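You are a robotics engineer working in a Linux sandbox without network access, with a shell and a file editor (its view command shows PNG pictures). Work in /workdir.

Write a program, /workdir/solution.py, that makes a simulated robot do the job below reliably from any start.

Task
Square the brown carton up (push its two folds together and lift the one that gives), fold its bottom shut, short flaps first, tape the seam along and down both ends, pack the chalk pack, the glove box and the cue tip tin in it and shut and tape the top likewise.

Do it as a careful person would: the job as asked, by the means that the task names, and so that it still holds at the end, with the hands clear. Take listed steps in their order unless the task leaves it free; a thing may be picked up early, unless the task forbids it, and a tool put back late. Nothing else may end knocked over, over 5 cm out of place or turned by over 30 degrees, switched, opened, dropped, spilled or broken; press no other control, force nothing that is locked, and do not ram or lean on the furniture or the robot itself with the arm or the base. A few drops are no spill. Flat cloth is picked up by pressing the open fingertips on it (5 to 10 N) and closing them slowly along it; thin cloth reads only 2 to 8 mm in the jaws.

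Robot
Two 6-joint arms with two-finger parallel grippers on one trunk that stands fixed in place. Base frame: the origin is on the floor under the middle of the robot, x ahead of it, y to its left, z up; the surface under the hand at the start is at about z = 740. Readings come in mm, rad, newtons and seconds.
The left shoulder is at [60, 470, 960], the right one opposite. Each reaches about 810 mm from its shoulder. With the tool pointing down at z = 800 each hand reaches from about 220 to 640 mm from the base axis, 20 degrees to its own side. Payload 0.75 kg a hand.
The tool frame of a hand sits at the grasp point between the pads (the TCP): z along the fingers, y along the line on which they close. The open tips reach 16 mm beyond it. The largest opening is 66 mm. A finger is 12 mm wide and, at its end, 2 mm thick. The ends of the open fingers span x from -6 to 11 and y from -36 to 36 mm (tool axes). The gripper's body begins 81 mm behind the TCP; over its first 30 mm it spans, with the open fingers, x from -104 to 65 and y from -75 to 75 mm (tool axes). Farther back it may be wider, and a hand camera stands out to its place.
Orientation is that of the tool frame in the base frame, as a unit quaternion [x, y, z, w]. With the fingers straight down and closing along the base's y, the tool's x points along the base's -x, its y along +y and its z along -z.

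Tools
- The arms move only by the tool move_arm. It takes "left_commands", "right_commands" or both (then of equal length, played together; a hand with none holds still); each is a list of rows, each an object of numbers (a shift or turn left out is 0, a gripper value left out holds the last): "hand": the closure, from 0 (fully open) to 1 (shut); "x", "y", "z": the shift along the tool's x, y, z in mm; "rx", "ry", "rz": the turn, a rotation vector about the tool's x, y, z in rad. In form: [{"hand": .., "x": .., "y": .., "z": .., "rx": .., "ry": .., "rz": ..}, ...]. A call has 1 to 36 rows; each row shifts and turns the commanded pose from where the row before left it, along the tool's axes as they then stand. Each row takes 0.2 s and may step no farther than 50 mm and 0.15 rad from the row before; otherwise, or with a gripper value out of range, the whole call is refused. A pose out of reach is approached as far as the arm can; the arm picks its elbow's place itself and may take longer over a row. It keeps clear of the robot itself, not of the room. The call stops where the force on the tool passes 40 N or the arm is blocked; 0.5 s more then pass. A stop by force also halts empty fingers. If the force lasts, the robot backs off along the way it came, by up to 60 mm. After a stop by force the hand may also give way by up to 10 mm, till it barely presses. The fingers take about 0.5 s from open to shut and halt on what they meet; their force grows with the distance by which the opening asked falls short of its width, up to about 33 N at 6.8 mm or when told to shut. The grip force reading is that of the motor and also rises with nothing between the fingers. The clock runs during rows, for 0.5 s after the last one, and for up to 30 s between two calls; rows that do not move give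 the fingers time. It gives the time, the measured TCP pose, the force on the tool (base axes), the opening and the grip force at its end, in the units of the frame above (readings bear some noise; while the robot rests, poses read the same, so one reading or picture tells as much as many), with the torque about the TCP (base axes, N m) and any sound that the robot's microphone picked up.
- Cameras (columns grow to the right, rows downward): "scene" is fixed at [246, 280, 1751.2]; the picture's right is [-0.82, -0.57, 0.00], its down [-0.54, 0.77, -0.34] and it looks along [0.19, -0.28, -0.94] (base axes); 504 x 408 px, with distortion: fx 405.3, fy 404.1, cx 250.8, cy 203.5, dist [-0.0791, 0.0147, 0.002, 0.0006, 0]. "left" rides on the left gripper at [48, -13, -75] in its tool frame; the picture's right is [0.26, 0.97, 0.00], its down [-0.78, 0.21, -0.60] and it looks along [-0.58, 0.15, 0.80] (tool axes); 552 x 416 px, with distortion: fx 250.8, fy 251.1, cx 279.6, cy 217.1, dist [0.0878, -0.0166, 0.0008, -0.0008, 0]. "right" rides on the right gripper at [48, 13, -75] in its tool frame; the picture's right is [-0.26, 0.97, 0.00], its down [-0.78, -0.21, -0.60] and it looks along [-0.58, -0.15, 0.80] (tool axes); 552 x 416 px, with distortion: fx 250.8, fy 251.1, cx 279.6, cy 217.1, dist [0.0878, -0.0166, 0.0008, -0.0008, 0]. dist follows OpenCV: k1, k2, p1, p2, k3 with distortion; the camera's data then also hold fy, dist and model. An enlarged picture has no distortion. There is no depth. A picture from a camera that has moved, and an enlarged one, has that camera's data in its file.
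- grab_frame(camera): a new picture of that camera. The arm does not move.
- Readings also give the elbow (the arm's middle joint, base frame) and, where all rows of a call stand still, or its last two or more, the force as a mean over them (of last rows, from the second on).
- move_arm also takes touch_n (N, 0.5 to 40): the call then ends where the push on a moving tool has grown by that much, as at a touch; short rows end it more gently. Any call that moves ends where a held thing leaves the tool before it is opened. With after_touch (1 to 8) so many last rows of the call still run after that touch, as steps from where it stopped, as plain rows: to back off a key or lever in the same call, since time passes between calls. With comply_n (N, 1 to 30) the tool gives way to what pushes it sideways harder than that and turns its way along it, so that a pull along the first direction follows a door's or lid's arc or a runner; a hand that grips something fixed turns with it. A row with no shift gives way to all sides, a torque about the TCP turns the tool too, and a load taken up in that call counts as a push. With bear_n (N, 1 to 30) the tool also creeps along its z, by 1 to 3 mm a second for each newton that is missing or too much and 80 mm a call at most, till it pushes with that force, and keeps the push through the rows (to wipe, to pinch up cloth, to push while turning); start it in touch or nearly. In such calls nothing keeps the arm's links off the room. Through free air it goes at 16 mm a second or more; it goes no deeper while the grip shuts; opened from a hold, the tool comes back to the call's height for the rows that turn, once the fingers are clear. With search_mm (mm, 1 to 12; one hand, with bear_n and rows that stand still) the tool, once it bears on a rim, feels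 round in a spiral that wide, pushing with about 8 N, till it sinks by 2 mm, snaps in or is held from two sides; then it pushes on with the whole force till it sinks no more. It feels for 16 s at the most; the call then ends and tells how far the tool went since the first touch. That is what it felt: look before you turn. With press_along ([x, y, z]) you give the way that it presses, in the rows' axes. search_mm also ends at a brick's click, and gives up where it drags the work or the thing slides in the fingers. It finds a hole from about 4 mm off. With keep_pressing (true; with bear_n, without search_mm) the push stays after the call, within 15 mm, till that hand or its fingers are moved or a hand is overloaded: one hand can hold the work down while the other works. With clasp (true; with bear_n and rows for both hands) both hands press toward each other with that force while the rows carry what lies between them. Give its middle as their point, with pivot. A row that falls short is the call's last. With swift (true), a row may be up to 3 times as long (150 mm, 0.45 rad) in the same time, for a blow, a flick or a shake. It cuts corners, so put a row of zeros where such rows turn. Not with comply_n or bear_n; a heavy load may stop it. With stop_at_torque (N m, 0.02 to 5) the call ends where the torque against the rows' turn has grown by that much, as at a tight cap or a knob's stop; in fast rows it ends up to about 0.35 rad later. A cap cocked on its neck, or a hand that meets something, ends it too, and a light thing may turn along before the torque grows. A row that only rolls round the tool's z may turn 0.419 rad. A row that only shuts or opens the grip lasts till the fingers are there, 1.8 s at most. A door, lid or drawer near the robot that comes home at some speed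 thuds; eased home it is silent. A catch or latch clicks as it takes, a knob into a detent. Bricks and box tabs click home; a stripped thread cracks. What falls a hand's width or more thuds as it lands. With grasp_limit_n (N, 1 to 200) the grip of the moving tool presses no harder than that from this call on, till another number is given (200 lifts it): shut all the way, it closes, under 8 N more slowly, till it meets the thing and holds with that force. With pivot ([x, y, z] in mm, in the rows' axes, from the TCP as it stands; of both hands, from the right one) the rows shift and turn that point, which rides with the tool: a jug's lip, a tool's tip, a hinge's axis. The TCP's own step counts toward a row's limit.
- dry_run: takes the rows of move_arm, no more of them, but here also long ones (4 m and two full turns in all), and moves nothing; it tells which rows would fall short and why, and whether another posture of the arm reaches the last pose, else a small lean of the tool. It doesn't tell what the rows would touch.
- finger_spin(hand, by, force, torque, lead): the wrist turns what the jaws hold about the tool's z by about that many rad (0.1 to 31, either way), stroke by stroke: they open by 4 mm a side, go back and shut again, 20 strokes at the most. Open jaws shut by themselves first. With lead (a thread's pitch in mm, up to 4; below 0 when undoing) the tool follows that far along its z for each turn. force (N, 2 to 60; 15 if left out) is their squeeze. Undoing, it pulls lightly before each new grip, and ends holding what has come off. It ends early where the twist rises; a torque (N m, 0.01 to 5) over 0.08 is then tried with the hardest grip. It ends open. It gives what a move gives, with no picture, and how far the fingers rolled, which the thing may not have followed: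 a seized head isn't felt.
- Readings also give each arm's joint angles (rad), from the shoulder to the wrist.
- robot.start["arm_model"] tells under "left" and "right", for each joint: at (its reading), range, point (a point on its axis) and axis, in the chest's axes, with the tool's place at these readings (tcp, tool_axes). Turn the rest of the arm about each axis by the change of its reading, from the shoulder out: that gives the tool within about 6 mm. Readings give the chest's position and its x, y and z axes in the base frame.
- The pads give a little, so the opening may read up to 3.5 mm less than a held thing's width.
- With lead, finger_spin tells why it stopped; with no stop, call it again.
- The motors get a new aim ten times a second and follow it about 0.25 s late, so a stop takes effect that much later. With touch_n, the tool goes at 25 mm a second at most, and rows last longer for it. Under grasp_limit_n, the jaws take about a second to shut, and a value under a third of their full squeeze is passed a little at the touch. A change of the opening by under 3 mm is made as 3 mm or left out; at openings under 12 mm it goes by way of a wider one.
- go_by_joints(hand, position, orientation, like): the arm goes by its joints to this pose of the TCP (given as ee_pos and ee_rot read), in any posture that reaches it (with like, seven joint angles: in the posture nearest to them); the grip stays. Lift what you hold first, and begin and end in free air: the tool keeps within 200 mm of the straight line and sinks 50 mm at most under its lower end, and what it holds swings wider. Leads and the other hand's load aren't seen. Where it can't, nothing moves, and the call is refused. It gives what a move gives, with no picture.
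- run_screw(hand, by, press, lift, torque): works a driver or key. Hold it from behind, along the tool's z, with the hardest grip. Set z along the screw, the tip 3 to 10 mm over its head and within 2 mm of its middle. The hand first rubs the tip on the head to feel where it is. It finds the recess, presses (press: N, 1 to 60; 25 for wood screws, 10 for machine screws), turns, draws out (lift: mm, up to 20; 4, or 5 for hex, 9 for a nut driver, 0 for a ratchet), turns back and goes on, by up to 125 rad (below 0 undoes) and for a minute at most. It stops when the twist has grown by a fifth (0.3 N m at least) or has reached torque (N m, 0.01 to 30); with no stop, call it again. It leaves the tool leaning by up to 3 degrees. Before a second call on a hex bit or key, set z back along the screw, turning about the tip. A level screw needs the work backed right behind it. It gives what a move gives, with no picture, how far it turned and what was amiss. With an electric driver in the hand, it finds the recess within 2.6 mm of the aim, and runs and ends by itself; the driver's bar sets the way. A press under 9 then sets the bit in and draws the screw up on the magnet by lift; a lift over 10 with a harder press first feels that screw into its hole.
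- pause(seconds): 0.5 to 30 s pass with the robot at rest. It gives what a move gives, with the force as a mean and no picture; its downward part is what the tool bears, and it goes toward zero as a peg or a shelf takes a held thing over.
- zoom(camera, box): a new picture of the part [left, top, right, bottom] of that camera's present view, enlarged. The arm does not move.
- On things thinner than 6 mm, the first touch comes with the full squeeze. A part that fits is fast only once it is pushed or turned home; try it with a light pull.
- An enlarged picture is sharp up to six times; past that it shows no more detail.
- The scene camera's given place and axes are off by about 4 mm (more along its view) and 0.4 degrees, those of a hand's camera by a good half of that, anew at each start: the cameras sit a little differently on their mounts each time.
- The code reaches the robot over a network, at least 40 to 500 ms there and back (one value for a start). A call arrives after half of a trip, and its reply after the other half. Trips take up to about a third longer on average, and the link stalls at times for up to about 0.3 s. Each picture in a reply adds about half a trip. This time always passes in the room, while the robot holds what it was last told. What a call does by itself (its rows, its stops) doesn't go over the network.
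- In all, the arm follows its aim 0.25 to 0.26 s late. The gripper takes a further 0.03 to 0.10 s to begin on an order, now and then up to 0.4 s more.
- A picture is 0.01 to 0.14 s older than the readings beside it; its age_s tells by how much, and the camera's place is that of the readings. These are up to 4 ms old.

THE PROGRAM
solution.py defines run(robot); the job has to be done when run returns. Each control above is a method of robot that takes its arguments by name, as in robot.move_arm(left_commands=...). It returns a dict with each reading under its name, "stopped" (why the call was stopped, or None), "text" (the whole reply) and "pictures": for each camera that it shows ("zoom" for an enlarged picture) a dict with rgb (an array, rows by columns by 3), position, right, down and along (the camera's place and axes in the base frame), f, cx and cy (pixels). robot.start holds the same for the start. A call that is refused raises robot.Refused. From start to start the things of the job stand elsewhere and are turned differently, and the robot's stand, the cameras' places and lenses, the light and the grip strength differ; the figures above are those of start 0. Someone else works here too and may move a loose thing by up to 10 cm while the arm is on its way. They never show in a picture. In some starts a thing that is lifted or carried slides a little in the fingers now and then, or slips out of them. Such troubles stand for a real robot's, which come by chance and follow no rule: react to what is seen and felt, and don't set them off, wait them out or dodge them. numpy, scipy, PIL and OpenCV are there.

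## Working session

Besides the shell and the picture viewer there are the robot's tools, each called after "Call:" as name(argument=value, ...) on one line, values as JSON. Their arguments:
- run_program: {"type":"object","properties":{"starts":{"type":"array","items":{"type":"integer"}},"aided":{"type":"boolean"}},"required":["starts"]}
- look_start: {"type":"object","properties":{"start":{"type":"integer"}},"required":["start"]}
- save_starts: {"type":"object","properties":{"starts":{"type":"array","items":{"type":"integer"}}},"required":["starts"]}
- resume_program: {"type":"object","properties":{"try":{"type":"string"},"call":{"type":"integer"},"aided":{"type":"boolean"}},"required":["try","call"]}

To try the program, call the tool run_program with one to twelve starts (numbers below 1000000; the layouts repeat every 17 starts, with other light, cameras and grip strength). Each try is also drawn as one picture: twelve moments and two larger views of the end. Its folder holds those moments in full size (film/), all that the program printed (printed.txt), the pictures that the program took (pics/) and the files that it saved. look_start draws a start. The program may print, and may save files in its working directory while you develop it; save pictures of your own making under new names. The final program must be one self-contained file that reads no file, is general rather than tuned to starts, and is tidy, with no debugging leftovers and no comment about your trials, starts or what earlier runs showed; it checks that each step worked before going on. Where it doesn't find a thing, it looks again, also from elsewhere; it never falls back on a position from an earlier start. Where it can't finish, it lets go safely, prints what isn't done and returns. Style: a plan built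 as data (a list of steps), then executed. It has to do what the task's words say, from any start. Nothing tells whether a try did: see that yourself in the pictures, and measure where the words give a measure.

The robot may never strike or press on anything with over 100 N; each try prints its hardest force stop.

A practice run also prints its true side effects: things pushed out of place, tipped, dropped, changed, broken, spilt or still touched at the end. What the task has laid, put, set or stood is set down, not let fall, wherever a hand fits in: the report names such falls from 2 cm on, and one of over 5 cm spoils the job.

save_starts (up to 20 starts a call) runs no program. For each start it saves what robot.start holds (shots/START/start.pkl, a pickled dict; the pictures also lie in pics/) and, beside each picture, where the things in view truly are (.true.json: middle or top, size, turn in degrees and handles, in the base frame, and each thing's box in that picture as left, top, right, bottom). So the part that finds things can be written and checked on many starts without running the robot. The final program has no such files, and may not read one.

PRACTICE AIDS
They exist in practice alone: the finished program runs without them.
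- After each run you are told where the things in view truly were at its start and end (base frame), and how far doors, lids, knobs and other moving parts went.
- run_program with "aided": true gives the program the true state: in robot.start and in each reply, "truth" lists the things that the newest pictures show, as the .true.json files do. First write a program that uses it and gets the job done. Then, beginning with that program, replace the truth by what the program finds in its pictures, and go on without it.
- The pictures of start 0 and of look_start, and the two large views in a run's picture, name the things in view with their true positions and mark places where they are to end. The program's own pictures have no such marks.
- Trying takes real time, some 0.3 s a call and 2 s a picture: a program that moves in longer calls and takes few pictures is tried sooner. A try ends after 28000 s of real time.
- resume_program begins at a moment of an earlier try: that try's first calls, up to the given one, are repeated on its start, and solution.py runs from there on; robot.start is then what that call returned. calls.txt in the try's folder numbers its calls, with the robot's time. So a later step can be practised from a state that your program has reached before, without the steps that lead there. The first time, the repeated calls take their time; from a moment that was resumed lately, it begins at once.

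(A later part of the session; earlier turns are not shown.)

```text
The carton is packed and taped.

start 158: the program ran to its end; ended at 906 s after 487 calls; force stops 0; side effects: none; picture: runs/120_start158/film.png
truly, at the start (base frame, mm): brown carton middle [424.0, -86.0, 742.0], turned -88.0 degrees; chalk pack middle [672.0, 221.0, 753.0], turned -28.0 degrees; brown carton inside top [380.0, -88.0, 818.0], turned -88.0 degrees; glove box middle [469.0, 90.0, 756.0], turned 34.0 degrees; cue tip tin middle [347.0, 236.0, 752.0], turned -24.0 degrees; brown carton left bottom flap middle [338.0, -55.0, 748.0], turned to 0.0 degrees (shut 90.0, open 0.0); brown carton front bottom flap middle [335.0, -90.0, 742.0], turned to 0.0 degrees (shut 90.0, open 0.0); brown carton left wall middle [423.0, -51.0, 748.0], turned to 2.0 degrees (shut 90.0, open 0.0); brown carton back bottom flap middle [342.0, -240.0, 751.0], turned to 0.0 degrees (shut 90.0, open 0.0); brown carton back wall middle [431.0, -236.0, 751.0], turned to 178.0 degrees (shut 90.0, open 0.0); brown carton right bottom flap middle [347.0, -275.0, 744.0], turned to -0.0 degrees (shut 90.0, open 0.0); brown carton left top flap middle [508.0, -48.0, 748.0], turned to 0.0 degrees (shut 90.0, open 0.0); brown carton front top flap middle [513.0, -83.0, 742.0], turned to 0.0 degrees (shut 90.0, open 0.0); brown carton right wall middle [432.0, -271.0, 744.0], turned to 2.0 degrees (shut 90.0, open 0.0); brown carton back top flap middle [519.0, -232.0, 751.0], turned to 0.0 degrees (shut 90.0, open 0.0); brown carton right top flap middle [517.0, -268.0, 744.0], turned to -0.0 degrees (shut 90.0, open 0.0)
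truly, at the end (base frame, mm): brown carton middle [368.0, -28.0, 792.0], turned 6.0 degrees; brown carton back top flap middle [387.0, -142.0, 843.0], turned to 90.3 degrees (shut 90.0, open 0.0); brown carton left top flap middle [306.0, -110.0, 839.0], turned to 90.0 degrees (shut 90.0, open 0.0); brown carton front top flap middle [372.0, -66.0, 843.0], turned to 90.3 degrees (shut 90.0, open 0.0); brown carton back wall middle [391.0, -180.0, 792.0], turned to 92.6 degrees (shut 90.0, open 0.0); brown carton right top flap middle [453.0, -98.0, 839.0], turned to 90.1 degrees (shut 90.0, open 0.0); brown carton left wall middle [268.0, -116.0, 792.0], turned to 87.4 degrees (shut 90.0, open 0.0); brown carton back bottom flap middle [387.0, -142.0, 742.0], turned to 90.0 degrees (shut 90.0, open 0.0); brown carton right wall middle [491.0, -92.0, 792.0], turned to 87.4 degrees (shut 90.0, open 0.0)
truly, parts that move: brown carton left bottom flap turns from 90 (shut) to 0 (open) degrees: 0 at the start, 0 to 149.9 on the way, 89.7 at the end; brown carton front bottom flap turns from 90 (shut) to 0 (open) degrees: 0 at the start, -1.8 to 90.3 on the way, 90 at the end; brown carton left wall turns from 90 (shut) to 0 (open) degrees: 2 at the start, 2 to 135 on the way, 87.4 at the end; brown carton back bottom flap turns from 90 (shut) to 0 (open) degrees: 0 at the start, 0 to 90.3 on the way, 90 at the end; brown carton back wall turns from 90 (shut) to 0 (open) degrees: 178 at the start, 45 to 178 on the way, 92.6 at the end; brown carton right bottom flap turns from 90 (shut) to 0 (open) degrees: -0 at the start, -0 to 149.8 on the way, 89.7 at the end; brown carton left top flap turns from 90 (shut) to 0 (open) degrees: 0 at the start, -0.4 to 150.5 on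 the way, 90 at the end; brown carton front top flap turns from 90 (shut) to 0 (open) degrees: 0 at the start, -48.7 to 90.3 on the way, 90.3 at the end
The carton is packed and taped.

start 159: the program ran to its end; ended at 915 s after 468 calls; force stops 0; side effects: none; picture: runs/120_start159/film.png
truly, at the start (base frame, mm): brown carton middle [455.0, -55.0, 742.0], turned -90.0 degrees; chalk pack middle [668.0, 146.0, 753.0], turned 9.0 degrees; brown carton inside top [410.0, -55.0, 818.0], turned -90.0 degrees; glove box middle [440.0, 253.0, 756.0], turned 138.0 degrees; cue tip tin middle [547.0, 111.0, 752.0], turned -84.0 degrees; brown carton back bottom flap middle [366.0, -205.0, 751.0], turned to 0.0 degrees (shut 90.0, open 0.0); brown carton back wall middle [455.0, -205.0, 751.0], turned to 178.0 degrees (shut 90.0, open 0.0); brown carton front bottom flap middle [366.0, -55.0, 742.0], turned to 0.0 degrees (shut 90.0, open 0.0); brown carton left bottom flap middle [370.0, -20.0, 748.0], turned to 0.0 degrees (shut 90.0, open 0.0); brown carton back top flap middle [544.0, -205.0, 751.0], turned to 0.0 degrees (shut 90.0, open 0.0); brown carton left wall middle [455.0, -20.0, 748.0], turned to 2.0 degrees (shut 90.0, open 0.0); brown carton front top flap middle [544.0, -55.0, 742.0], turned to 0.0 degrees (shut 90.0, open 0.0); brown carton left top flap middle [540.0, -20.0, 748.0], turned to 0.0 degrees (shut 90.0, open 0.0); red tape gun middle [484.0, -463.0, 769.0], turned 5.0 degrees
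truly, at the end (base frame, mm): brown carton middle [375.0, -39.0, 792.0], turned 6.0 degrees; brown carton back top flap middle [391.0, -153.0, 843.0], turned to 90.3 degrees (shut 90.0, open 0.0); brown carton left top flap middle [312.0, -122.0, 839.0], turned to 90.1 degrees (shut 90.0, open 0.0); brown carton front top flap middle [379.0, -77.0, 843.0], turned to 90.3 degrees (shut 90.0, open 0.0); brown carton back wall middle [396.0, -191.0, 792.0], turned to 91.7 degrees (shut 90.0, open 0.0); brown carton right top flap middle [458.0, -108.0, 839.0], turned to 90.0 degrees (shut 90.0, open 0.0); brown carton left wall middle [274.0, -127.0, 792.0], turned to 88.3 degrees (shut 90.0, open 0.0); brown carton right wall middle [496.0, -103.0, 792.0], turned to 88.3 degrees (shut 90.0, open 0.0)
truly, parts that move: brown carton back bottom flap turns from 90 (shut) to 0 (open) degrees: 0 at the start, 0 to 90.3 on the way, 90 at the end; brown carton back wall turns from 90 (shut) to 0 (open) degrees: 178 at the start, 45 to 178 on the way, 91.7 at the end; brown carton front bottom flap turns from 90 (shut) to 0 (open) degrees: 0 at the start, -1.8 to 90.3 on the way, 90 at the end; brown carton left bottom flap turns from 90 (shut) to 0 (open) degrees: 0 at the start, 0 to 149.6 on the way, 89.7 at the end; brown carton back top flap turns from 90 (shut) to 0 (open) degrees: 0 at the start, -46.7 to 90.3 on the way, 90.3 at the end; brown carton left wall turns from 90 (shut) to 0 (open) degrees: 2 at the start, 2 to 135 on the way, 88.3 at the end; brown carton front top flap turns from 90 (shut) to 0 (open) degrees: 0 at the start, -54.8 to 90.3 on the way, 90.3 at the end; brown carton left top flap turns from 90 (shut) to 0 (open) degrees: 0 at the start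, 0 to 150.6 on the way, 90.1 at the end
The carton is packed and taped.

start 160: the program ran to its end; ended at 825 s after 468 calls; force stops 0; side effects: none; picture: runs/120_start160/film.png
truly, at the start (base frame, mm): brown carton middle [344.0, -6.0, 742.0], turned -88.0 degrees; chalk pack middle [432.0, 296.0, 753.0], turned -161.0 degrees; brown carton inside top [300.0, -8.0, 818.0], turned -88.0 degrees; glove box middle [658.0, 180.0, 756.0], turned 106.0 degrees; cue tip tin middle [549.0, -10.0, 752.0], turned -177.0 degrees; brown carton front bottom flap middle [256.0, -9.0, 742.0], turned to 0.0 degrees (shut 90.0, open 0.0); brown carton left bottom flap middle [258.0, 26.0, 748.0], turned to 0.0 degrees (shut 90.0, open 0.0); brown carton back bottom flap middle [261.0, -159.0, 751.0], turned to 0.0 degrees (shut 90.0, open 0.0); brown carton left wall middle [343.0, 29.0, 748.0], turned to 2.0 degrees (shut 90.0, open 0.0); brown carton back wall middle [350.0, -156.0, 751.0], turned to 178.0 degrees (shut 90.0, open 0.0); brown carton left top flap middle [428.0, 32.0, 748.0], turned to 0.0 degrees (shut 90.0, open 0.0); brown carton front top flap middle [433.0, -3.0, 742.0], turned to 0.0 degrees (shut 90.0, open 0.0); brown carton back top flap middle [439.0, -152.0, 751.0], turned to 0.0 degrees (shut 90.0, open 0.0)
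truly, at the end (base frame, mm): brown carton middle [365.0, -38.0, 792.0], turned 7.0 degrees; brown carton back top flap middle [385.0, -152.0, 843.0], turned to 90.3 degrees (shut 90.0, open 0.0); brown carton left top flap middle [304.0, -121.0, 839.0], turned to 90.1 degrees (shut 90.0, open 0.0); brown carton front top flap middle [370.0, -76.0, 843.0], turned to 90.3 degrees (shut 90.0, open 0.0); brown carton back wall middle [389.0, -190.0, 792.0], turned to 92.5 degrees (shut 90.0, open 0.0); brown carton right top flap middle [451.0, -107.0, 839.0], turned to 90.0 degrees (shut 90.0, open 0.0); brown carton left wall middle [266.0, -127.0, 792.0], turned to 87.5 degrees (shut 90.0, open 0.0); brown carton right wall middle [488.0, -101.0, 792.0], turned to 87.5 degrees (shut 90.0, open 0.0)
truly, parts that move: brown carton front bottom flap turns from 90 (shut) to 0 (open) degrees: 0 at the start, -1.7 to 90.3 on the way, 90 at the end; brown carton left bottom flap turns from 90 (shut) to 0 (open) degrees: 0 at the start, 0 to 149.6 on the way, 89.7 at the end; brown carton back bottom flap turns from 90 (shut) to 0 (open) degrees: 0 at the start, 0 to 90.3 on the way, 90 at the end; brown carton left wall turns from 90 (shut) to 0 (open) degrees: 2 at the start, 2 to 135 on the way, 87.5 at the end; brown carton back wall turns from 90 (shut) to 0 (open) degrees: 178 at the start, 45 to 178 on the way, 92.5 at the end; brown carton left top flap turns from 90 (shut) to 0 (open) degrees: 0 at the start, 0 to 151 on the way, 90.1 at the end; brown carton front top flap turns from 90 (shut) to 0 (open) degrees: 0 at the start, -47.7 to 90.3 on the way, 90.3 at the end; brown carton back top flap turns from 90 (shut) to 0 (open) degrees: 0 at the start, -49.7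 to 90.3 on the way, 90.3 at the end
The carton is packed and taped.

start 161: the program ran to its end; ended at 927 s after 498 calls; force stops 0; side effects: none; picture: runs/120_start161/film.png
truly, at the start (base frame, mm): brown carton middle [455.0, -55.0, 742.0], turned -90.0 degrees; chalk pack middle [616.0, 193.0, 753.0], turned -109.0 degrees; brown carton inside top [410.0, -55.0, 818.0], turned -90.0 degrees; glove box middle [497.0, 154.0, 756.0], turned -129.0 degrees; cue tip tin middle [409.0, 254.0, 752.0], turned 49.0 degrees; brown carton back bottom flap middle [366.0, -205.0, 751.0], turned to 0.0 degrees (shut 90.0, open 0.0); brown carton front bottom flap middle [366.0, -55.0, 742.0], turned to 0.0 degrees (shut 90.0, open 0.0); brown carton left bottom flap middle [370.0, -20.0, 748.0], turned to 0.0 degrees (shut 90.0, open 0.0); brown carton right bottom flap middle [370.0, -240.0, 744.0], turned to -0.0 degrees (shut 90.0, open 0.0); brown carton back wall middle [455.0, -205.0, 751.0], turned to 178.0 degrees (shut 90.0, open 0.0); brown carton left wall middle [455.0, -20.0, 748.0], turned to 2.0 degrees (shut 90.0, open 0.0); brown carton right wall middle [455.0, -240.0, 744.0], turned to 2.0 degrees (shut 90.0, open 0.0); brown carton left top flap middle [540.0, -20.0, 748.0], turned to 0.0 degrees (shut 90.0, open 0.0); brown carton back top flap middle [544.0, -205.0, 751.0], turned to 0.0 degrees (shut 90.0, open 0.0); brown carton front top flap middle [544.0, -55.0, 742.0], turned to 0.0 degrees (shut 90.0, open 0.0); brown carton right top flap middle [540.0, -240.0, 744.0], turned to -0.0 degrees (shut 90.0, open 0.0)
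truly, at the end (base frame, mm): brown carton middle [360.0, -39.0, 792.0], turned 5.0 degrees; brown carton back top flap middle [374.0, -154.0, 843.0], turned to 90.2 degrees (shut 90.0, open 0.0); brown carton left top flap middle [295.0, -121.0, 839.0], turned to 90.0 degrees (shut 90.0, open 0.0); brown carton front top flap middle [363.0, -77.0, 843.0], turned to 90.3 degrees (shut 90.0, open 0.0); brown carton back wall middle [377.0, -192.0, 792.0], turned to 91.6 degrees (shut 90.0, open 0.0); brown carton right top flap middle [442.0, -110.0, 839.0], turned to 90.2 degrees (shut 90.0, open 0.0); brown carton left wall middle [257.0, -125.0, 792.0], turned to 88.4 degrees (shut 90.0, open 0.0); brown carton back bottom flap middle [374.0, -154.0, 742.0], turned to 90.0 degrees (shut 90.0, open 0.0); brown carton right wall middle [480.0, -106.0, 792.0], turned to 88.4 degrees (shut 90.0, open 0.0)
truly, parts that move: brown carton back bottom flap turns from 90 (shut) to 0 (open) degrees: 0 at the start, 0 to 90.3 on the way, 90 at the end; brown carton front bottom flap turns from 90 (shut) to 0 (open) degrees: 0 at the start, -1.8 to 90.3 on the way, 90 at the end; brown carton left bottom flap turns from 90 (shut) to 0 (open) degrees: 0 at the start, 0 to 149.7 on the way, 89.7 at the end; brown carton right bottom flap turns from 90 (shut) to 0 (open) degrees: -0 at the start, -0 to 150.1 on the way, 89.7 at the end; brown carton back wall turns from 90 (shut) to 0 (open) degrees: 178 at the start, 45 to 178 on the way, 91.6 at the end; brown carton left wall turns from 90 (shut) to 0 (open) degrees: 2 at the start, 2 to 135 on the way, 88.4 at the end; brown carton right wall turns from 90 (shut) to 0 (open) degrees: 2 at the start, 2 to 135 on the way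, 88.4 at the end; brown carton left top flap turns from 90 (shut) to 0 (open) degrees: 0 at the start, 0 to 150.6 on the way, 90 at the end
The carton is packed and taped.

start 162: the program ran to its end; ended at 1234 s after 583 calls; force stops 0; side effects: none; picture: runs/120_start162/film.png
truly, at the start (base frame, mm): brown carton middle [419.0, -29.0, 742.0], turned -76.0 degrees; chalk pack middle [553.0, 288.0, 753.0], turned -11.0 degrees; brown carton inside top [376.0, -40.0, 818.0], turned -76.0 degrees; glove box middle [359.0, 341.0, 756.0], turned 113.0 degrees; cue tip tin middle [397.0, 142.0, 752.0], turned -5.0 degrees; brown carton left bottom flap middle [328.0, -16.0, 748.0], turned to 0.0 degrees (shut 90.0, open 0.0); brown carton front bottom flap middle [333.0, -51.0, 742.0], turned to 0.0 degrees (shut 90.0, open 0.0); brown carton left wall middle [410.0, 5.0, 748.0], turned to 2.0 degrees (shut 90.0, open 0.0); brown carton back bottom flap middle [370.0, -196.0, 751.0], turned to 0.0 degrees (shut 90.0, open 0.0); brown carton right bottom flap middle [382.0, -229.0, 744.0], turned to -0.0 degrees (shut 90.0, open 0.0); brown carton back wall middle [456.0, -174.0, 751.0], turned to 178.0 degrees (shut 90.0, open 0.0); brown carton left top flap middle [493.0, 26.0, 748.0], turned to 0.0 degrees (shut 90.0, open 0.0); brown carton front top flap middle [505.0, -7.0, 742.0], turned to 0.0 degrees (shut 90.0, open 0.0); brown carton right wall middle [465.0, -209.0, 744.0], turned to 2.0 degrees (shut 90.0, open 0.0); brown carton back top flap middle [542.0, -153.0, 751.0], turned to 0.0 degrees (shut 90.0, open 0.0)
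truly, at the end (base frame, mm): brown carton middle [389.0, -192.0, 792.0], turned -173.0 degrees; brown carton front top flap middle [385.0, -154.0, 843.0], turned to 90.3 degrees (shut 90.0, open 0.0); brown carton right top flap middle [304.0, -123.0, 839.0], turned to 90.0 degrees (shut 90.0, open 0.0); brown carton back top flap middle [370.0, -78.0, 843.0], turned to 90.3 degrees (shut 90.0, open 0.0); brown carton left top flap middle [451.0, -110.0, 839.0], turned to 90.3 degrees (shut 90.0, open 0.0); brown carton right wall middle [266.0, -129.0, 792.0], turned to 87.4 degrees (shut 90.0, open 0.0); brown carton back wall middle [365.0, -40.0, 792.0], turned to 92.6 degrees (shut 90.0, open 0.0); brown carton front bottom flap middle [385.0, -154.0, 742.0], turned to 90.0 degrees (shut 90.0, open 0.0); brown carton left wall middle [488.0, -104.0, 792.0], turned to 87.4 degrees (shut 90.0, open 0.0)
truly, parts that move: brown carton left bottom flap turns from 90 (shut) to 0 (open) degrees: 0 at the start, 0 to 150 on the way, 89.7 at the end; brown carton front bottom flap turns from 90 (shut) to 0 (open) degrees: 0 at the start, -2.2 to 90.3 on the way, 90 at the end; brown carton left wall turns from 90 (shut) to 0 (open) degrees: 2 at the start, 2 to 135 on the way, 87.4 at the end; brown carton back bottom flap turns from 90 (shut) to 0 (open) degrees: 0 at the start, -1.5 to 90.3 on the way, 90 at the end; brown carton right bottom flap turns from 90 (shut) to 0 (open) degrees: -0 at the start, -0 to 150.2 on the way, 89.7 at the end; brown carton back wall turns from 90 (shut) to 0 (open) degrees: 178 at the start, 45 to 178 on the way, 92.6 at the end; brown carton left top flap turns from 90 (shut) to 0 (open) degrees: 0 at the start, -0.8 to 151.4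 on the way, 90.3 at the end; brown carton front top flap turns from 90 (shut) to 0 (open) degrees: 0 at the start, -44.9 to 90.3 on the way, 90.3 at the end
Setback while trying to learn how the arms and cameras are misread: the carton was moved during the survey
The carton is packed and taped.

start 163: the program ran to its end; ended at 885 s after 467 calls; force stops 0; side effects: none; picture: runs/120_start163/film.png
truly, at the start (base frame, mm): brown carton middle [330.0, -53.0, 742.0], turned -79.0 degrees; chalk pack middle [542.0, 228.0, 753.0], turned -133.0 degrees; brown carton inside top [287.0, -62.0, 818.0], turned -79.0 degrees; glove box middle [420.0, 133.0, 756.0], turned 118.0 degrees; cue tip tin middle [294.0, 215.0, 752.0], turned -159.0 degrees; brown carton back wall middle [360.0, -200.0, 751.0], turned to 178.0 degrees (shut 90.0, open 0.0); brown carton left wall middle [323.0, -18.0, 748.0], turned to 2.0 degrees (shut 90.0, open 0.0); brown carton back bottom flap middle [273.0, -217.0, 751.0], turned to 0.0 degrees (shut 90.0, open 0.0); brown carton front bottom flap middle [243.0, -70.0, 742.0], turned to 0.0 degrees (shut 90.0, open 0.0); brown carton back top flap middle [447.0, -182.0, 751.0], turned to 0.0 degrees (shut 90.0, open 0.0); brown carton left bottom flap middle [240.0, -35.0, 748.0], turned to 0.0 degrees (shut 90.0, open 0.0); brown carton front top flap middle [417.0, -35.0, 742.0], turned to 0.0 degrees (shut 90.0, open 0.0); brown carton left top flap middle [407.0, -2.0, 748.0], turned to 0.0 degrees (shut 90.0, open 0.0)
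truly, at the end (base frame, mm): brown carton middle [394.0, -194.0, 792.0], turned -175.0 degrees; brown carton front top flap middle [390.0, -156.0, 843.0], turned to 90.2 degrees (shut 90.0, open 0.0); brown carton right top flap middle [310.0, -123.0, 839.0], turned to 90.0 degrees (shut 90.0, open 0.0); brown carton back top flap middle [377.0, -79.0, 843.0], turned to 90.3 degrees (shut 90.0, open 0.0); brown carton left top flap middle [457.0, -112.0, 839.0], turned to 90.2 degrees (shut 90.0, open 0.0); brown carton right wall middle [272.0, -128.0, 792.0], turned to 87.4 degrees (shut 90.0, open 0.0); brown carton back wall middle [373.0, -41.0, 792.0], turned to 92.6 degrees (shut 90.0, open 0.0); brown carton left wall middle [495.0, -107.0, 792.0], turned to 87.4 degrees (shut 90.0, open 0.0)
truly, parts that move: brown carton back wall turns from 90 (shut) to 0 (open) degrees: 178 at the start, 45 to 178 on the way, 92.6 at the end; brown carton left wall turns from 90 (shut) to 0 (open) degrees: 2 at the start, 2 to 135 on the way, 87.4 at the end; brown carton back bottom flap turns from 90 (shut) to 0 (open) degrees: 0 at the start, -1.5 to 90.3 on the way, 90 at the end; brown carton front bottom flap turns from 90 (shut) to 0 (open) degrees: 0 at the start, -2.1 to 90.3 on the way, 90 at the end; brown carton back top flap turns from 90 (shut) to 0 (open) degrees: 0 at the start, -46.7 to 90.3 on the way, 90.3 at the end; brown carton left bottom flap turns from 90 (shut) to 0 (open) degrees: 0 at the start, 0 to 150.4 on the way, 89.7 at the end; brown carton front top flap turns from 90 (shut) to 0 (open) degrees: 0 at the start, -45.4 to 90.3 on the way, 90.2 at the end; brown carton left top flap turns from 90 (shut) to 0 (open) degrees: 0 at the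 start, 0 to 151.4 on the way, 90.2 at the end
The carton is packed and taped.
```

```bash
cd /workdir && cat runs/120_start153/printed.txt | cut -c1-220 | head -12; ls runs/120_start153/film; wc -l runs/120_start153/calls.txt; sed -n 380,520p runs/120_start153/calls.txt | grep -v grab_frame | tr '\n' ';' | cut -c1-3000
```

```text
Setback while trying to tape the bottom: a move was stopped: stopped in row 9 (right hand): the held thing left the tool; the commanded pose is now the measured one
Setback while trying to tape the top: a move was stopped: stopped in row 16 (right hand): the held thing left the tool; the commanded pose is now the measured one
Setback while trying to lay the tape gun down: the tape gun is not to be seen on the table
Setback while trying to lay the tape gun down: the tape gun is not to be seen on the table
Setback while trying to tape the top: a move was stopped: the right arm cannot reach [ 281. -223.  818.]
Setback while trying to lay the tape gun down: the tape gun is not to be seen on the table
Setback while trying to lay the tape gun down: the tape gun is not to be seen on the table
Setback while trying to tape the top: a move was stopped: the right arm cannot reach [ 281. -221.  818.]
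Setback while trying to lay the tape gun down: the tape gun is not to be seen on the table
Setback while trying to lay the tape gun down: the tape gun is not to be seen on the table
Setback while trying to tape the top: a move was stopped: the right arm cannot reach [ 281. -222.  818.]
Setback while trying to lay the tape gun down: the tape gun is not to be seen on the table
00_0s.png
01_41s.png
02_96s.png
03_194s.png
04_305s.png
05_491s.png
06_685s.png
07_847s.png
08_1041s.png
09_1428s.png
10_1759s.png
11_2057s.png
1442 runs/120_start153/calls.txt
380 669.9 s move_arm;381 673.5 s move_arm;382 675.0 s move_arm;383 677.6 s move_arm;385 682.5 s move_arm;386 682.7 s zoom;389 685.4 s move_arm;390 685.6 s zoom;392 689.7 s move_arm;393 689.8 s zoom;395 691.6 s move_arm;396 691.7 s zoom;398 693.9 s move_arm;399 695.5 s move_arm;400 697.8 s move_arm;401 701.6 s move_arm;402 701.8 s zoom;404 706.5 s move_arm;405 708.0 s move_arm;406 709.4 s move_arm;407 713.3 s move_arm;408 715.9 s move_arm;410 719.2 s move_arm;411 719.4 s zoom;414 724.3 s move_arm;415 724.4 s zoom;418 726.9 s move_arm;419 728.5 s move_arm;420 731.8 s move_arm;421 733.2 s move_arm;422 734.4 s move_arm;423 737.3 s move_arm;424 737.7 s zoom;427 743.3 s move_arm;428 743.5 s zoom;431 748.4 s move_arm;432 754.0 s pause;433 756.9 s move_arm;434 761.2 s move_arm;435 761.3 s zoom;438 762.3 s zoom;441 765.8 s move_arm;442 765.9 s zoom;445 768.3 s move_arm;446 769.8 s move_arm;447 773.0 s move_arm;448 774.5 s move_arm;449 775.7 s move_arm;450 779.2 s move_arm;451 779.4 s zoom;454 786.7 s move_arm;455 786.8 s zoom;458 792.8 s move_arm;459 801.5 s pause;460 803.8 s move_arm;461 810.1 s move_arm;462 810.3 s zoom;465 811.2 s zoom;468 814.2 s move_arm;469 814.4 s zoom;471 821.7 s move_arm;472 821.9 s zoom;474 824.4 s move_arm;475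 824.6 s zoom;477 827.4 s move_arm;478 829.6 s move_arm;479 833.8 s move_arm;480 835.0 s move_arm;481 836.7 s move_arm;482 844.5 s move_arm;483 845.4 s move_arm;484 846.8 s move_arm;486 852.4 s move_arm;487 852.5 s zoom;489 855.9 s move_arm;490 857.5 s move_arm;491 860.8 s move_arm;492 868.7 s move_arm;493 869.7 s move_arm;494 874.2 s move_arm;495 875.1 s go_by_joints;496 878.1 s move_arm;497 879.8 s move_arm;498 880.6 s go_by_joints;499 883.9 s move_arm;500 884.0 s zoom;502 886.0 s move_arm;503 886.2 s zoom;505 888.7 s move_arm;506 888.9 s zoom;508 891.2 s move_arm;509 891.4 s zoom;511 894.6 s move_arm;512 894.7 s zoom;514 897.1 s move_arm;515 897.2 s zoom;517 900.2 s move_arm;518 900.3 s zoom;520 903.1 s move_arm;
```

View /workdir/runs/120_start153/film.png

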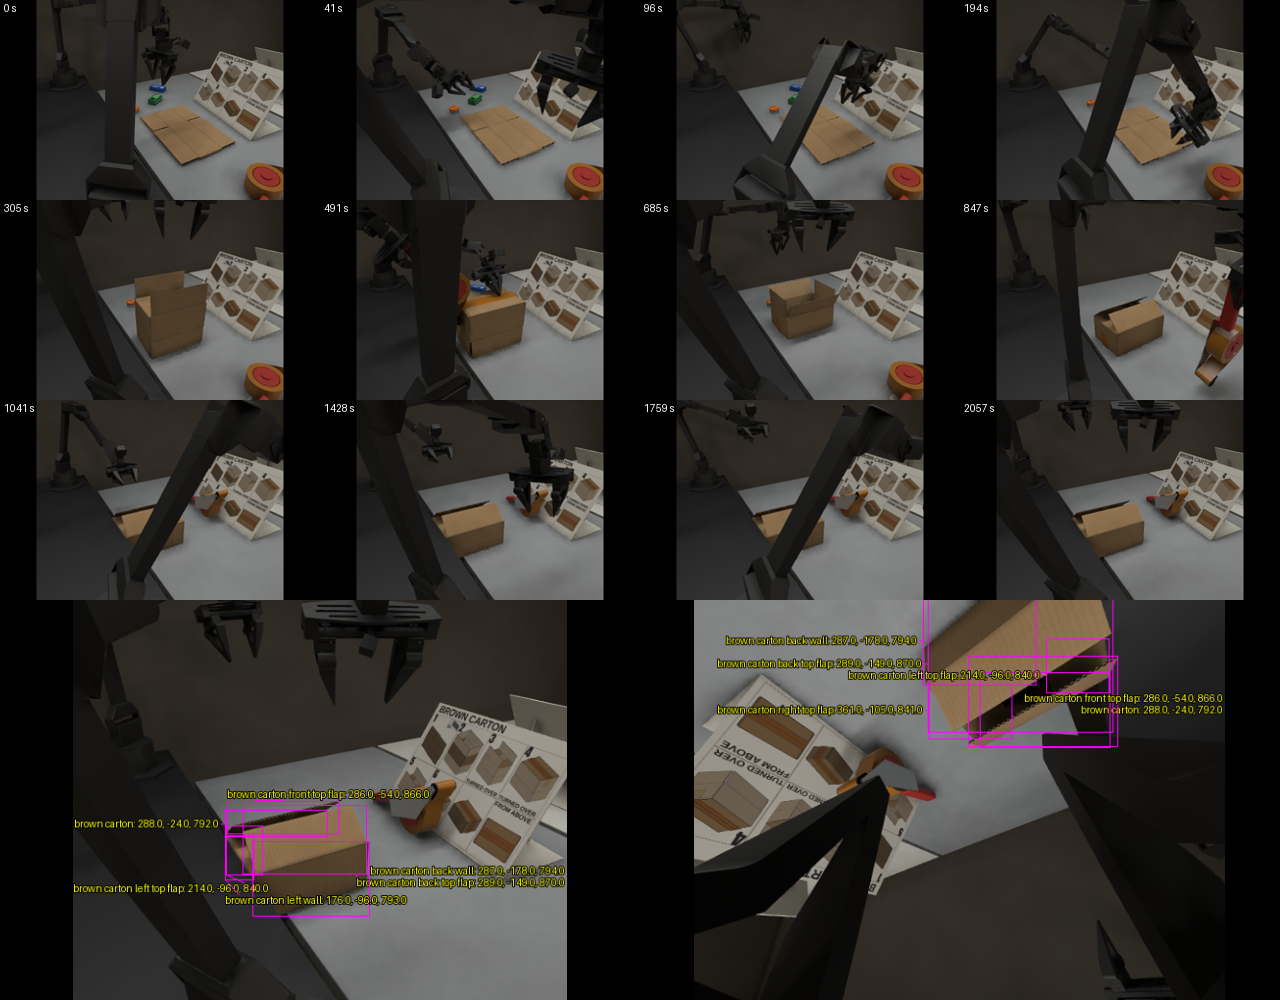

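```bash
cd /workdir && cat src/p7_tape.py
```

```text
# ---------------------------------------------------------------- the tape gun

ROLLER = np.array([142.0, -51, GUN_MIDDLE])
HANDLE_WIDTH = 24
GUN_ROOM = 16
PLAIN_MERIT = 4e5
FREE_TABLE = np.array([470.0, -490, TABLE])
PADS = np.array([0, 0, 12.0])
HOISTING = ((60, 160, 8), (-2, 55, 3), (0, 0, 3), (10, 120, 3), (30, 230, 4), (10, 290, 4))
LAYING_DOWN = ((90, 280, 18), (140, 226, 24), (104, 200, 22), (64, 167, 18), (29, 118, 14), (7, 61, 9), (0, 15, 4), (0, -1, 3),
               (-2, 45, 3), (-7, 130, 3))
TIPPING = ((-55, 190), (-55, 66), (0, 99), (32, 108), (-10, 190))
RIGHTING = Aim(np.array([480.0, -450, 1010]), frame(leaning(Y, 30), -Y), at=PADS)


@dataclass
class Mount:
    """How the gun sits in the right hand's tool frame."""
    axes: np.ndarray
    origin: np.ndarray

    @property
    def droop(self):
        return np.degrees(np.arctan2(self.axes[2, 0], self.axes[0, 0]))

    def moved(self, droop=0.0, twist=0.0, slide=ZERO):
        """The gun turned between the pads, twisted against them about its roller's axis, and slid."""
        R = turn(-Y * droop) @ turn(self.axes[:, 2] * twist)
        return Mount(R @ self.axes, PADS + R @ (self.origin + self.axes @ slide - PADS))


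def mount_gun(job, mount):
    arm = job.arms["right"]
    job.held["right"], job.mount = GUN, mount
    arm.weight, arm.weight_at = 4.0, mount.origin + mount.axes @ [10, -5, GUN_MIDDLE]
    arm.carried = np.array([[154, -51, 4], [154, -51, 53], [36, 63, 4], [36, 63, 53], [90, 9, 4], [90, 9, 53]]) \
        @ mount.axes.T + mount.origin


def holding_gun(job, roller, ahead, lean, twist=0, push=ZERO):
    """The aim that has the roller there, rolling against `ahead` with the handle leaning that way.

    A push cants the roller onto its right end, where it lays no tape, so the aim cants it the other way.
    """
    down, right, mount = leaning(ahead, lean), cross(ahead, Z), job.mount.moved(twist=twist)
    cant = job.cant / max(norm(push), 6)
    axes = turn(cant * cross(push, right)) @ np.column_stack([down, cross(right, down), right])
    return Aim(roller + right * (2 * cant * norm(push) - 3), axes @ mount.axes.T, push, 1, mount.origin + mount.axes @ ROLLER)


def handle_path(job, pose, stops):
    """Aims over the lying gun's handle, as (forth, up, lean).

    The wrist's stop lies about in line with the gun, so they may be a little askew, best to the side on which it tapes.
    """
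    arm, handle = job.arms["right"], turn(Z * pose[2]) @ HANDLE + [pose[0], pose[1], TABLE]

    def path(askew):
        ahead = heading(pose[2] + askew)
        return [Aim(handle + ahead * forth + Z * up, frame(leaning(ahead, lean), ahead), grip=1, at=PADS)
                for forth, up, lean in stops]

    def merit(askew):
        aims = path(askew)
        return min(arm.ease(aims), 3) - abs(askew) / 10 + 2 * (arm.joints_for(aims[0])[5] < 0)

    return path(max(range(-16, 17, 2), key=merit))


def wind_wrist(job, goal):
    """Makes a long turn of the wrist, if the goal needs one, with the gun hanging low over the free table."""
    rolls = job.arms["right"].q[5], job.arms["right"].joints_for(goal)[5]
    if abs(rolls[1] - rolls[0]) > 2.6:
        q = inverse("right", FREE_TABLE + [65, 0, 275], frame(-Z, Y))
        for roll_angle in rolls:
            job.travel(right=Aim(*forward("right", np.append(q[:5], roll_angle))))


def lies_at(pose, place):
    return norm(pose[:2] - place[:2]) < 35 and abs(wrap(pose[2] - place[2])) < 22


def tip_gun_over(job, pose):
    """Pushes the gun that stands on a narrow side over, towards the free part of the table."""
    foot, side = np.array([pose[0], pose[1], TABLE]), heading(pose[2] + 90)
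    side = side * np.sign(side @ (FREE_TABLE - foot))
    outwards = unit((foot - shoulder("right")) * [1, 1, 0])
    paths = [[Aim(foot + side * forth + Z * up, frame(leaning(way, lean), side * sense), grip=1, at=Z * 16)
              for forth, up in TIPPING] for way in (outwards, -side) for lean in (0, 10, 20, 30) for sense in (1, -1)]
    hover, *push = max(paths, key=lambda path: path_room(job, "right", path, [job.carton.shape()]))
    job.travel(right=hover)
    job.move((15, 6, 6, 20), right=push)


def sight_gun(job):
    """Looks from place after place till the gun shows plainly, or else takes the best of the faint sightings."""
    found = []
    for views in job.surveys("right"):
        seen = find_thing(views, [GUN] if job.gun_home is None else [GUN, UPTURNED_GUN, *ON_EDGE], job.things)
        found += [seen] if seen else []
        if seen and seen.merit > PLAIN_MERIT:
            break
    if not found:
        raise Setback("the tape gun is not to be seen on the table")
    return max(found, key=lambda sighting: sighting.merit)


def locate_gun(job):
    """Finds the tape gun lying and tells which way up. Where someone else has put it is its home from then on."""
    for _ in range(4):
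        _, name, pose = sight_gun(job)
        if name in ON_EDGE:
            job.gun_rest = None
            tip_gun_over(job, pose)
            continue
        if job.gun_home is None or job.gun_rest is not None and name == GUN and not lies_at(pose, job.gun_rest):
            job.gun_home = job.gun_rest = pose
        job.things[name] = pose
        return name
    raise Setback("the tape gun does not tip over onto a side")


def fetch_gun(job):
    """Finds the gun and, if its handle cannot be taken there, draws it by its roll onto the free part of the table."""
    for _ in range(4):
        name = locate_gun(job)
        pose, carton = job.things[name], job.carton.shape()
        path = handle_path(job, pose, HOISTING)
        room = min(carton.distance(path[2].tcp + HAND_POINTS @ path[2].R.T) - 5, norm((path[2].p - shoulder("right"))[:2]) - 245)
        if room > 0 and job.arms["right"].ease(path) > 0:
            return name
        start = on_table(KINDS[name].shape, pose).centres[0] + Z * 26
        path = drawing_path(job, "right", start, np.append(FREE_TABLE[:2] - [20, 0], start[2]), 12, [carton])
        if path is None:
            break
        job.gun_rest = None
        draw(job, "right", name, path)
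    raise Setback("the tape gun lies out of reach")


def reach_for_gun(job):
    """Brings the open fingers round the gun's handle, looking twice on the way; tells which way up it lies."""
    for attempt in range(4):
        name = fetch_gun(job)
        pose = job.things[name]
        job.travel(right=handle_path(job, pose, HOISTING)[0].but(grip=closure_for(55)))
        hover = job.arms["right"].aim
        if sighted(job, name, "right", hover.p):
            job.move(25, 2, right=handle_path(job, pose, HOISTING)[1].but(grip=None))
            if attempt > 1 or not has_moved(job.views_past_carton(hover.p, 200, "right"), name, pose):
                job.things[name] = pose
                job.move(8, 2, right=handle_path(job, pose, HOISTING)[2].but(-Z * UPTURNED_SAG * (name != GUN), grip=None))
                return name
            job.move(25, right=hover)
    raise Setback("the tape gun does not stay put")


def grasp_gun(job):
    """Takes the lying gun lightly by its handle; tells which way up it lies."""
    name, arm = reach_for_gun(job), job.arms["right"]
    miss = arm.aim.R.T @ arm.error() * [1, 0, 1]
    job.gun_rest = None
    job.grip("right", 1, 7, grasp_limit_n=22)
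    if not holds(job, "right", HANDLE_WIDTH):
        release(job, "right", 55)
        raise Setback("the tape gun's handle is not between the fingers")
    axes = arm.aim.R.T @ frame(Z, arm.aim.R[:, 0])
    mount_gun(job, Mount(axes, PADS - axes @ HANDLE - miss).moved(72))
    return name


def hoist_gun(job, name):
    """Lifts the gun till it has swung into line with the fingers, an upturned one by the far side, and grips it hard."""
    job.move(20, right=handle_path(job, job.things[name], HOISTING)[3:])
    if name == UPTURNED_GUN:
        wind_wrist(job, RIGHTING)
        job.travel(right=RIGHTING)
    job.grip("right", 1, 3, grasp_limit_n=200)


def measure_gun(job):
    """Looks along the gun, with the bare table behind it, to learn how it has settled in the grip."""
    aim = holding_gun(job, FREE_TABLE + [-50, 10, 75], X, 5)
    wind_wrist(job, aim)
    job.travel(right=aim)
    shape, views = Boxes.of(TAPE_ROLL + gun_handle(30)), [job.view("right")]
    p, R = job.arms["right"].pose()

    def build(x):
        mount = job.mount.moved(x[0], x[1], np.array(x[2:]))
        return shape.placed(R @ mount.axes, p + R @ mount.origin)

    fit = max((refine(views, build, WARM, [droop, 0, 0, 0, 0], (10, 2, 3, 1, 2), (14, 8, 4, 3), 4)
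               for droop in range(-15, 16, 5)), key=lambda fit: fit.edges)
    if fit.edges < 25 or fit.share < 0.6:
        raise Setback("the tape gun is not to be seen in the hand")
    mount_gun(job, job.mount.moved(fit.x[0], 0, fit.x[2:]))
    if not 50 < job.mount.droop < 90:
        raise Setback("the tape gun hangs askew in the hand")


def lay_gun_down(job, place, lifted=True):
    """Lays the gun down at a place, or slides it there; lifted, it turns level in the grip once its roller meets the table."""
    hover, *arc, aim, near, clear = handle_path(job, place, LAYING_DOWN)
    if lifted:
        wind_wrist(job, hover)
        job.travel(right=hover)
    job.move(15, right=arc if lifted else arc[-1])
    job.arms["right"].weight = 0.0
    job.move(6, 2, right=aim)
    release(job, "right", 55)
    job.move((10, 25), right=[near.but(grip=None), clear.but(grip=None)])


def gun_room(job, pose):
    """How far the gun, lying there, keeps from where the right hand works on the carton."""
    gun, c = on_table(KINDS[GUN].shape, pose), job.carton
    aim = lifter(c, c.skew).but(-c.axes[1] * 10)
    at_fold = gun.distance(aim.tcp + HAND_POINTS @ aim.R.T) if c.stance == LYING else np.inf
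    return min(at_fold, -330 - gun.corners()[..., 1].max())


def gun_home(job):
    return job.gun_home


def gun_aside(job):
    """The gun's home or, if that is far off or in the way, a place nearer or to the right of it."""
    pivot = shoulder("right") * [1, 1, 0]
    span = job.gun_home - pivot
    span[:2] *= min(1, 525 / norm(span[:2]))
    places = [pivot + turn(-Z * angle) @ span - Z * angle for angle in (0, *range(8, 30, 3))]
    return places[0] if gun_room(job, places[0]) > GUN_ROOM else max(places, key=lambda place: min(gun_room(job, place), 45))


def put_gun(job, choose):
    """Sees to it that the gun lies at the chosen place, the right way up."""
    arm = job.arms["right"]
    for _ in range(4):
        if "right" in job.held and holds(job, "right", HANDLE_WIDTH):
            lay_gun_down(job, choose(job))
        elif "right" in job.held:
            release(job, "right", 55)
        if locate_gun(job) == GUN and lies_at(job.things[GUN], choose(job)):
            job.gun_rest = job.things[GUN]
            return
        name, place = grasp_gun(job), choose(job)
        there = handle_path(job, place, LAYING_DOWN)[-4]
        near = norm(there.p - arm.aim.p) < 200 and angle_between(there.R, arm.aim.R) < 35
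        if name == GUN and near and arm.ease([arm.aim, there]) > 0:
            lay_gun_down(job, place, lifted=False)
        else:
            hoist_gun(job, name)
    raise Setback("the tape gun does not come to its place")


def recover_gun(job):
    """Lays the gun down if it is in the hand, and fetches it if it has strayed."""
    if job.gun_home is not None and job.gun_rest is None:
        put_gun(job, gun_aside)


# ---------------------------------------------------------------- taping

# The roller's way: along the seam, over the shut flaps, the handle's lean, its twist in the grip, the push along and down.
# A firm push twists the handle by six degrees, till its tail lies against a finger.
# Low on the far end the handle must stay steep, or the gun's side plate meets the edge and lifts the roller off.
BESIDE_THE_CARTON = ((80, 0, 10, 0, 0, 0),)
DOWN_THE_FAR_END = ((146, 15, 30, 0, 0, 0), (142, -15, 22, 0, 0, 0), (134, -46, 12, 0, 0, 0))
STICKING_ON = ((126, -46, 13, 6, -7, 0),)
UP_THE_FAR_END = ((126, -30, 15, 6, -7, 0), (126, -16, 20, 6, -6, 0), (126, -3, 28, 6, -6, 0))
OVER_THE_FAR_EDGE = ((125, 12, 32, 6, -5, 0), (122, 29, 35, 6, -1, 0), (102, 12, 38, 6, -1, 11), (65, 12, 38, 6, -1, 11))
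ALONG_THE_SEAM = ((-70, 12, 44, 6, -1, 11),)
ROUND_THE_NEAR_EDGE = ((-105, 12, 46, 6, -1, 11), (-112, 12, 47, 0, 0, 3), (-124, 10, 50, -1, 0, 1), (-133, 2, 53, -1, 0, 0),
                       (-135, -9, 56, -1, 0, 0), (-133, -14, 56, 0, 0, 0))
DOWN_THE_NEAR_END = ((-126, -31, 55, -6, 6, 0), (-126, -44, 55, -6, 6, 0))
CUTTING = ((-126, -44, 42, -6, 6, 0), (-126, -44, 33, -6, 6, 0))
CLEAR_OF_THE_END = ((-145, -42, 34, -1, 0, 0), (-150, -20, 36, -1, 0, 0), (-155, 30, 40, -1, 0, 0))
PULLING_OFF = ((-195, 50, 55, 0, 0, 0),)
PAST_THE_CORNER = ((-155, 30, 20, 0, 0, 0),)

# The roller's cant under a push, per degree between the gun and the fingers, and what is added to it for each further strip.
CANT = {INVERTED: 0.08, UPRIGHT: 0.14}
CANT_CHANGES = (0, 2, -2)

# The cameras' places along, across and over the taped carton, and the points that they look at, along it and over it.
INSPECTIONS = ({"left": (-215, 160, 150, -80, -30), "right": (240, -150, 110, 160, 0)},
               {"left": (-235, 120, 190, -60, -30), "right": (240, -190, 50, 100, 0)},
               {"left": (-215, 160, 150, -60, -30), "right": (215, -150, 110, 160, 0)})


def roller_aims(job, c, way, across=0):
    """The aims along a way, with the handle leaning farther where the arm would not reach."""
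    arm, ahead, aims = job.arms["right"], c.axes[0], []
    for along, height, lean, twist, forth, down in way:
        roller = c.point(along, across, c.crease + BOARD / 2 + height)
        options = [holding_gun(job, roller, ahead, lean + more, twist, ahead * forth - Z * down) for more in range(9)]
        aims.append(max(options, key=lambda aim: min(arm.margin(arm.joints_for(aim)), 6)))
    return aims


def straddle(c, height, down=0.0, against=0.0):
    """The open left fingers, one on each long flap; they take up the roller's push, which would tip the carton."""
    way = heading(c.pose[2] - 27)
    return Aim(c.point(-32, 0, c.crease + BOARD / 2 + height), frame(leaning(way, 45), way),
               -0.9 * against * c.axes[0] - Z * down, 0, np.array([-5, 0, 16.0]))


def steadier(c, height, down=0.0, against=0.0):
    """The shut left fingers, on the seam behind the gun."""
    way = heading(c.pose[2] - 85)
    return Aim(c.point(50, 0, c.crease + BOARD / 2 + height), frame(leaning(way, 45), -way),
               -0.5 * against * c.axes[0] - Z * down, 1, np.array([5, 0, 16.0]))


def roll(job, c, way, holder=None, step=6):
    """Runs the roller along a way while the left hand holds the carton against it."""
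    aims = roller_aims(job, c, way)
    left = {"left": [holder(c, 0, 19, aim.push @ c.axes[0]) for aim in aims]} if holder else {}
    job.move(step, right=aims, **left)


def lay_tape(job):
    """Shuts the long flaps with the left hand and runs the gun up the far end, along the seam and down the near end."""
    job.carton = facing(job.carton, X)
    measure_gun(job)
    c = job.approach_carton(lambda c: {"left": straddle(c, 85), "right": roller_aims(job, c, BESIDE_THE_CARTON, -240)[0]})
    if not holds(job, "right", HANDLE_WIDTH):
        raise Setback("the tape gun has slipped out of the hand")
    ahead, left = c.axes
    job.move((15, 7), left=[straddle(c, 50), straddle(c, 20, 9), straddle(c, 0, 18)])
    if job.arms["left"].error()[2] > 8:
        raise Setback("the long flaps do not shut")
    job.move(30, right=roller_aims(job, c, DOWN_THE_FAR_END, -120)[0])
    roll(job, c, DOWN_THE_FAR_END, straddle, (25, 15, 10))
    job.cant = CANT[c.stance] * (90 - job.mount.droop) + CANT_CHANGES[job.strips.count(c.stance) % len(CANT_CHANGES)]
    job.strips.append(c.stance)
    job.sounds = ""
    roll(job, c, STICKING_ON + UP_THE_FAR_END + OVER_THE_FAR_EDGE, straddle)
    if "rip" not in job.sounds:
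        raise Setback("the tape has not taken hold of the far end")
    job.move((8, 10, 20, 30), left=[straddle(c, 0), straddle(c, 18), straddle(c, 50).but(left * 90),
                                    steadier(c, 90).but(left * 110 - ahead * 30)])
    roll(job, c, ALONG_THE_SEAM, step=8)
    job.move((30, 20, 6), left=[steadier(c, 70).but(left * 70), steadier(c, 15), steadier(c, 0), steadier(c, 0, 19)])
    torn = "snap" in job.sounds
    roll(job, c, ROUND_THE_NEAR_EDGE + DOWN_THE_NEAR_END, steadier)
    roll(job, c, CUTTING, steadier)
    roll(job, c, CLEAR_OF_THE_END, steadier, (6, 12, 20))
    if "snap" not in job.sounds:
        roll(job, c, PULLING_OFF, steadier, 15)
    job.move(30, right=roller_aims(job, c, PAST_THE_CORNER, -140) + roller_aims(job, c, BESIDE_THE_CARTON, -240))
    job.move((8, 25), left=[steadier(c, 0), steadier(c, 90).but(left * 60)])
    if torn:
        raise Setback("the tape has torn on the seam")
    job.carton = replace(c, flaps=(90, 90, 90, 90), taped=True)


def show_tape(views, spots, normal, left):
    """For each spot on a face's middle line, whether some view shows it more orange than the card on both sides."""
    shown = np.zeros(len(spots), bool)
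    for view in views:
        if unit(view.C - spots.mean(0)) @ normal > 0.25:
            rgb = view.sample(view.project(spots[:, None] + np.array([-60, -50, 50, 60, -5, 5])[:, None] * left))
            orange = np.log(rgb[..., 0] / rgb[..., 1]).reshape(-1, 3, 2)
            card = orange[:, :2].mean(2)
            shown |= (card.min(1) > 0.1) & (orange[:, 2].min(1) > card.max(1) + 0.05)
    return shown


def tape_spots(c, tab=34):
    """Where the tape should show on the seam and on both ends, and the way that each of these faces."""
    parts = {"seam": (np.array([c.point(along, 0, c.crease + BOARD / 2) for along in range(-95, 96, 10)]), Z)}
    for name, s in (("near end", -1), ("far end", 1)):
        spots = [c.point(s * (LENGTH / 2 + BOARD), 0, c.crease - depth) for depth in range(10, tab + 1, 4)]
        parts[name] = np.array(spots), s * c.axes[0]
    return parts


def shows_taped_seam(job, c):
    return show_tape(job.views(c.point(0, 0, c.crease), 200, SIDE), *tape_spots(c)["seam"], c.axes[1]).mean() > 0.85


def untaped_parts(job, tab):
    """Looks at the seam and that far down both ends; names those where the tape does not lie."""
    job.carton = c = facing(job.locate_carton(), X)
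    views = []
    for look in INSPECTIONS:
        job.travel(**{hand: gaze(hand, c.point(along, across, c.crease + rise), c.point(target, 0, c.crease + height))
                      for hand, (along, across, rise, target, height) in look.items()})
        views += job.views(job.carton_middle(), 200, SIDE)
        missing = [name for name, part in tape_spots(c, tab).items() if show_tape(views, *part, c.axes[1]).mean() < 0.85]
        if not missing:
            break
    return missing


def tape_seam(job):
    carry(job, TAPING_POSE[job.carton.stance], 18)
    if "right" not in job.held:
        hoist_gun(job, grasp_gun(job))
    lay_tape(job)


def inspect_tape(job):
    """Lays another strip over the first if that does not cover the seam and both ends."""
    if untaped_parts(job, 46):
        tape_seam(job)
        put_gun(job, gun_aside)
        missing = untaped_parts(job, 34)
        if missing:
            raise Setback("no tape on the " + " and the ".join(missing))
```

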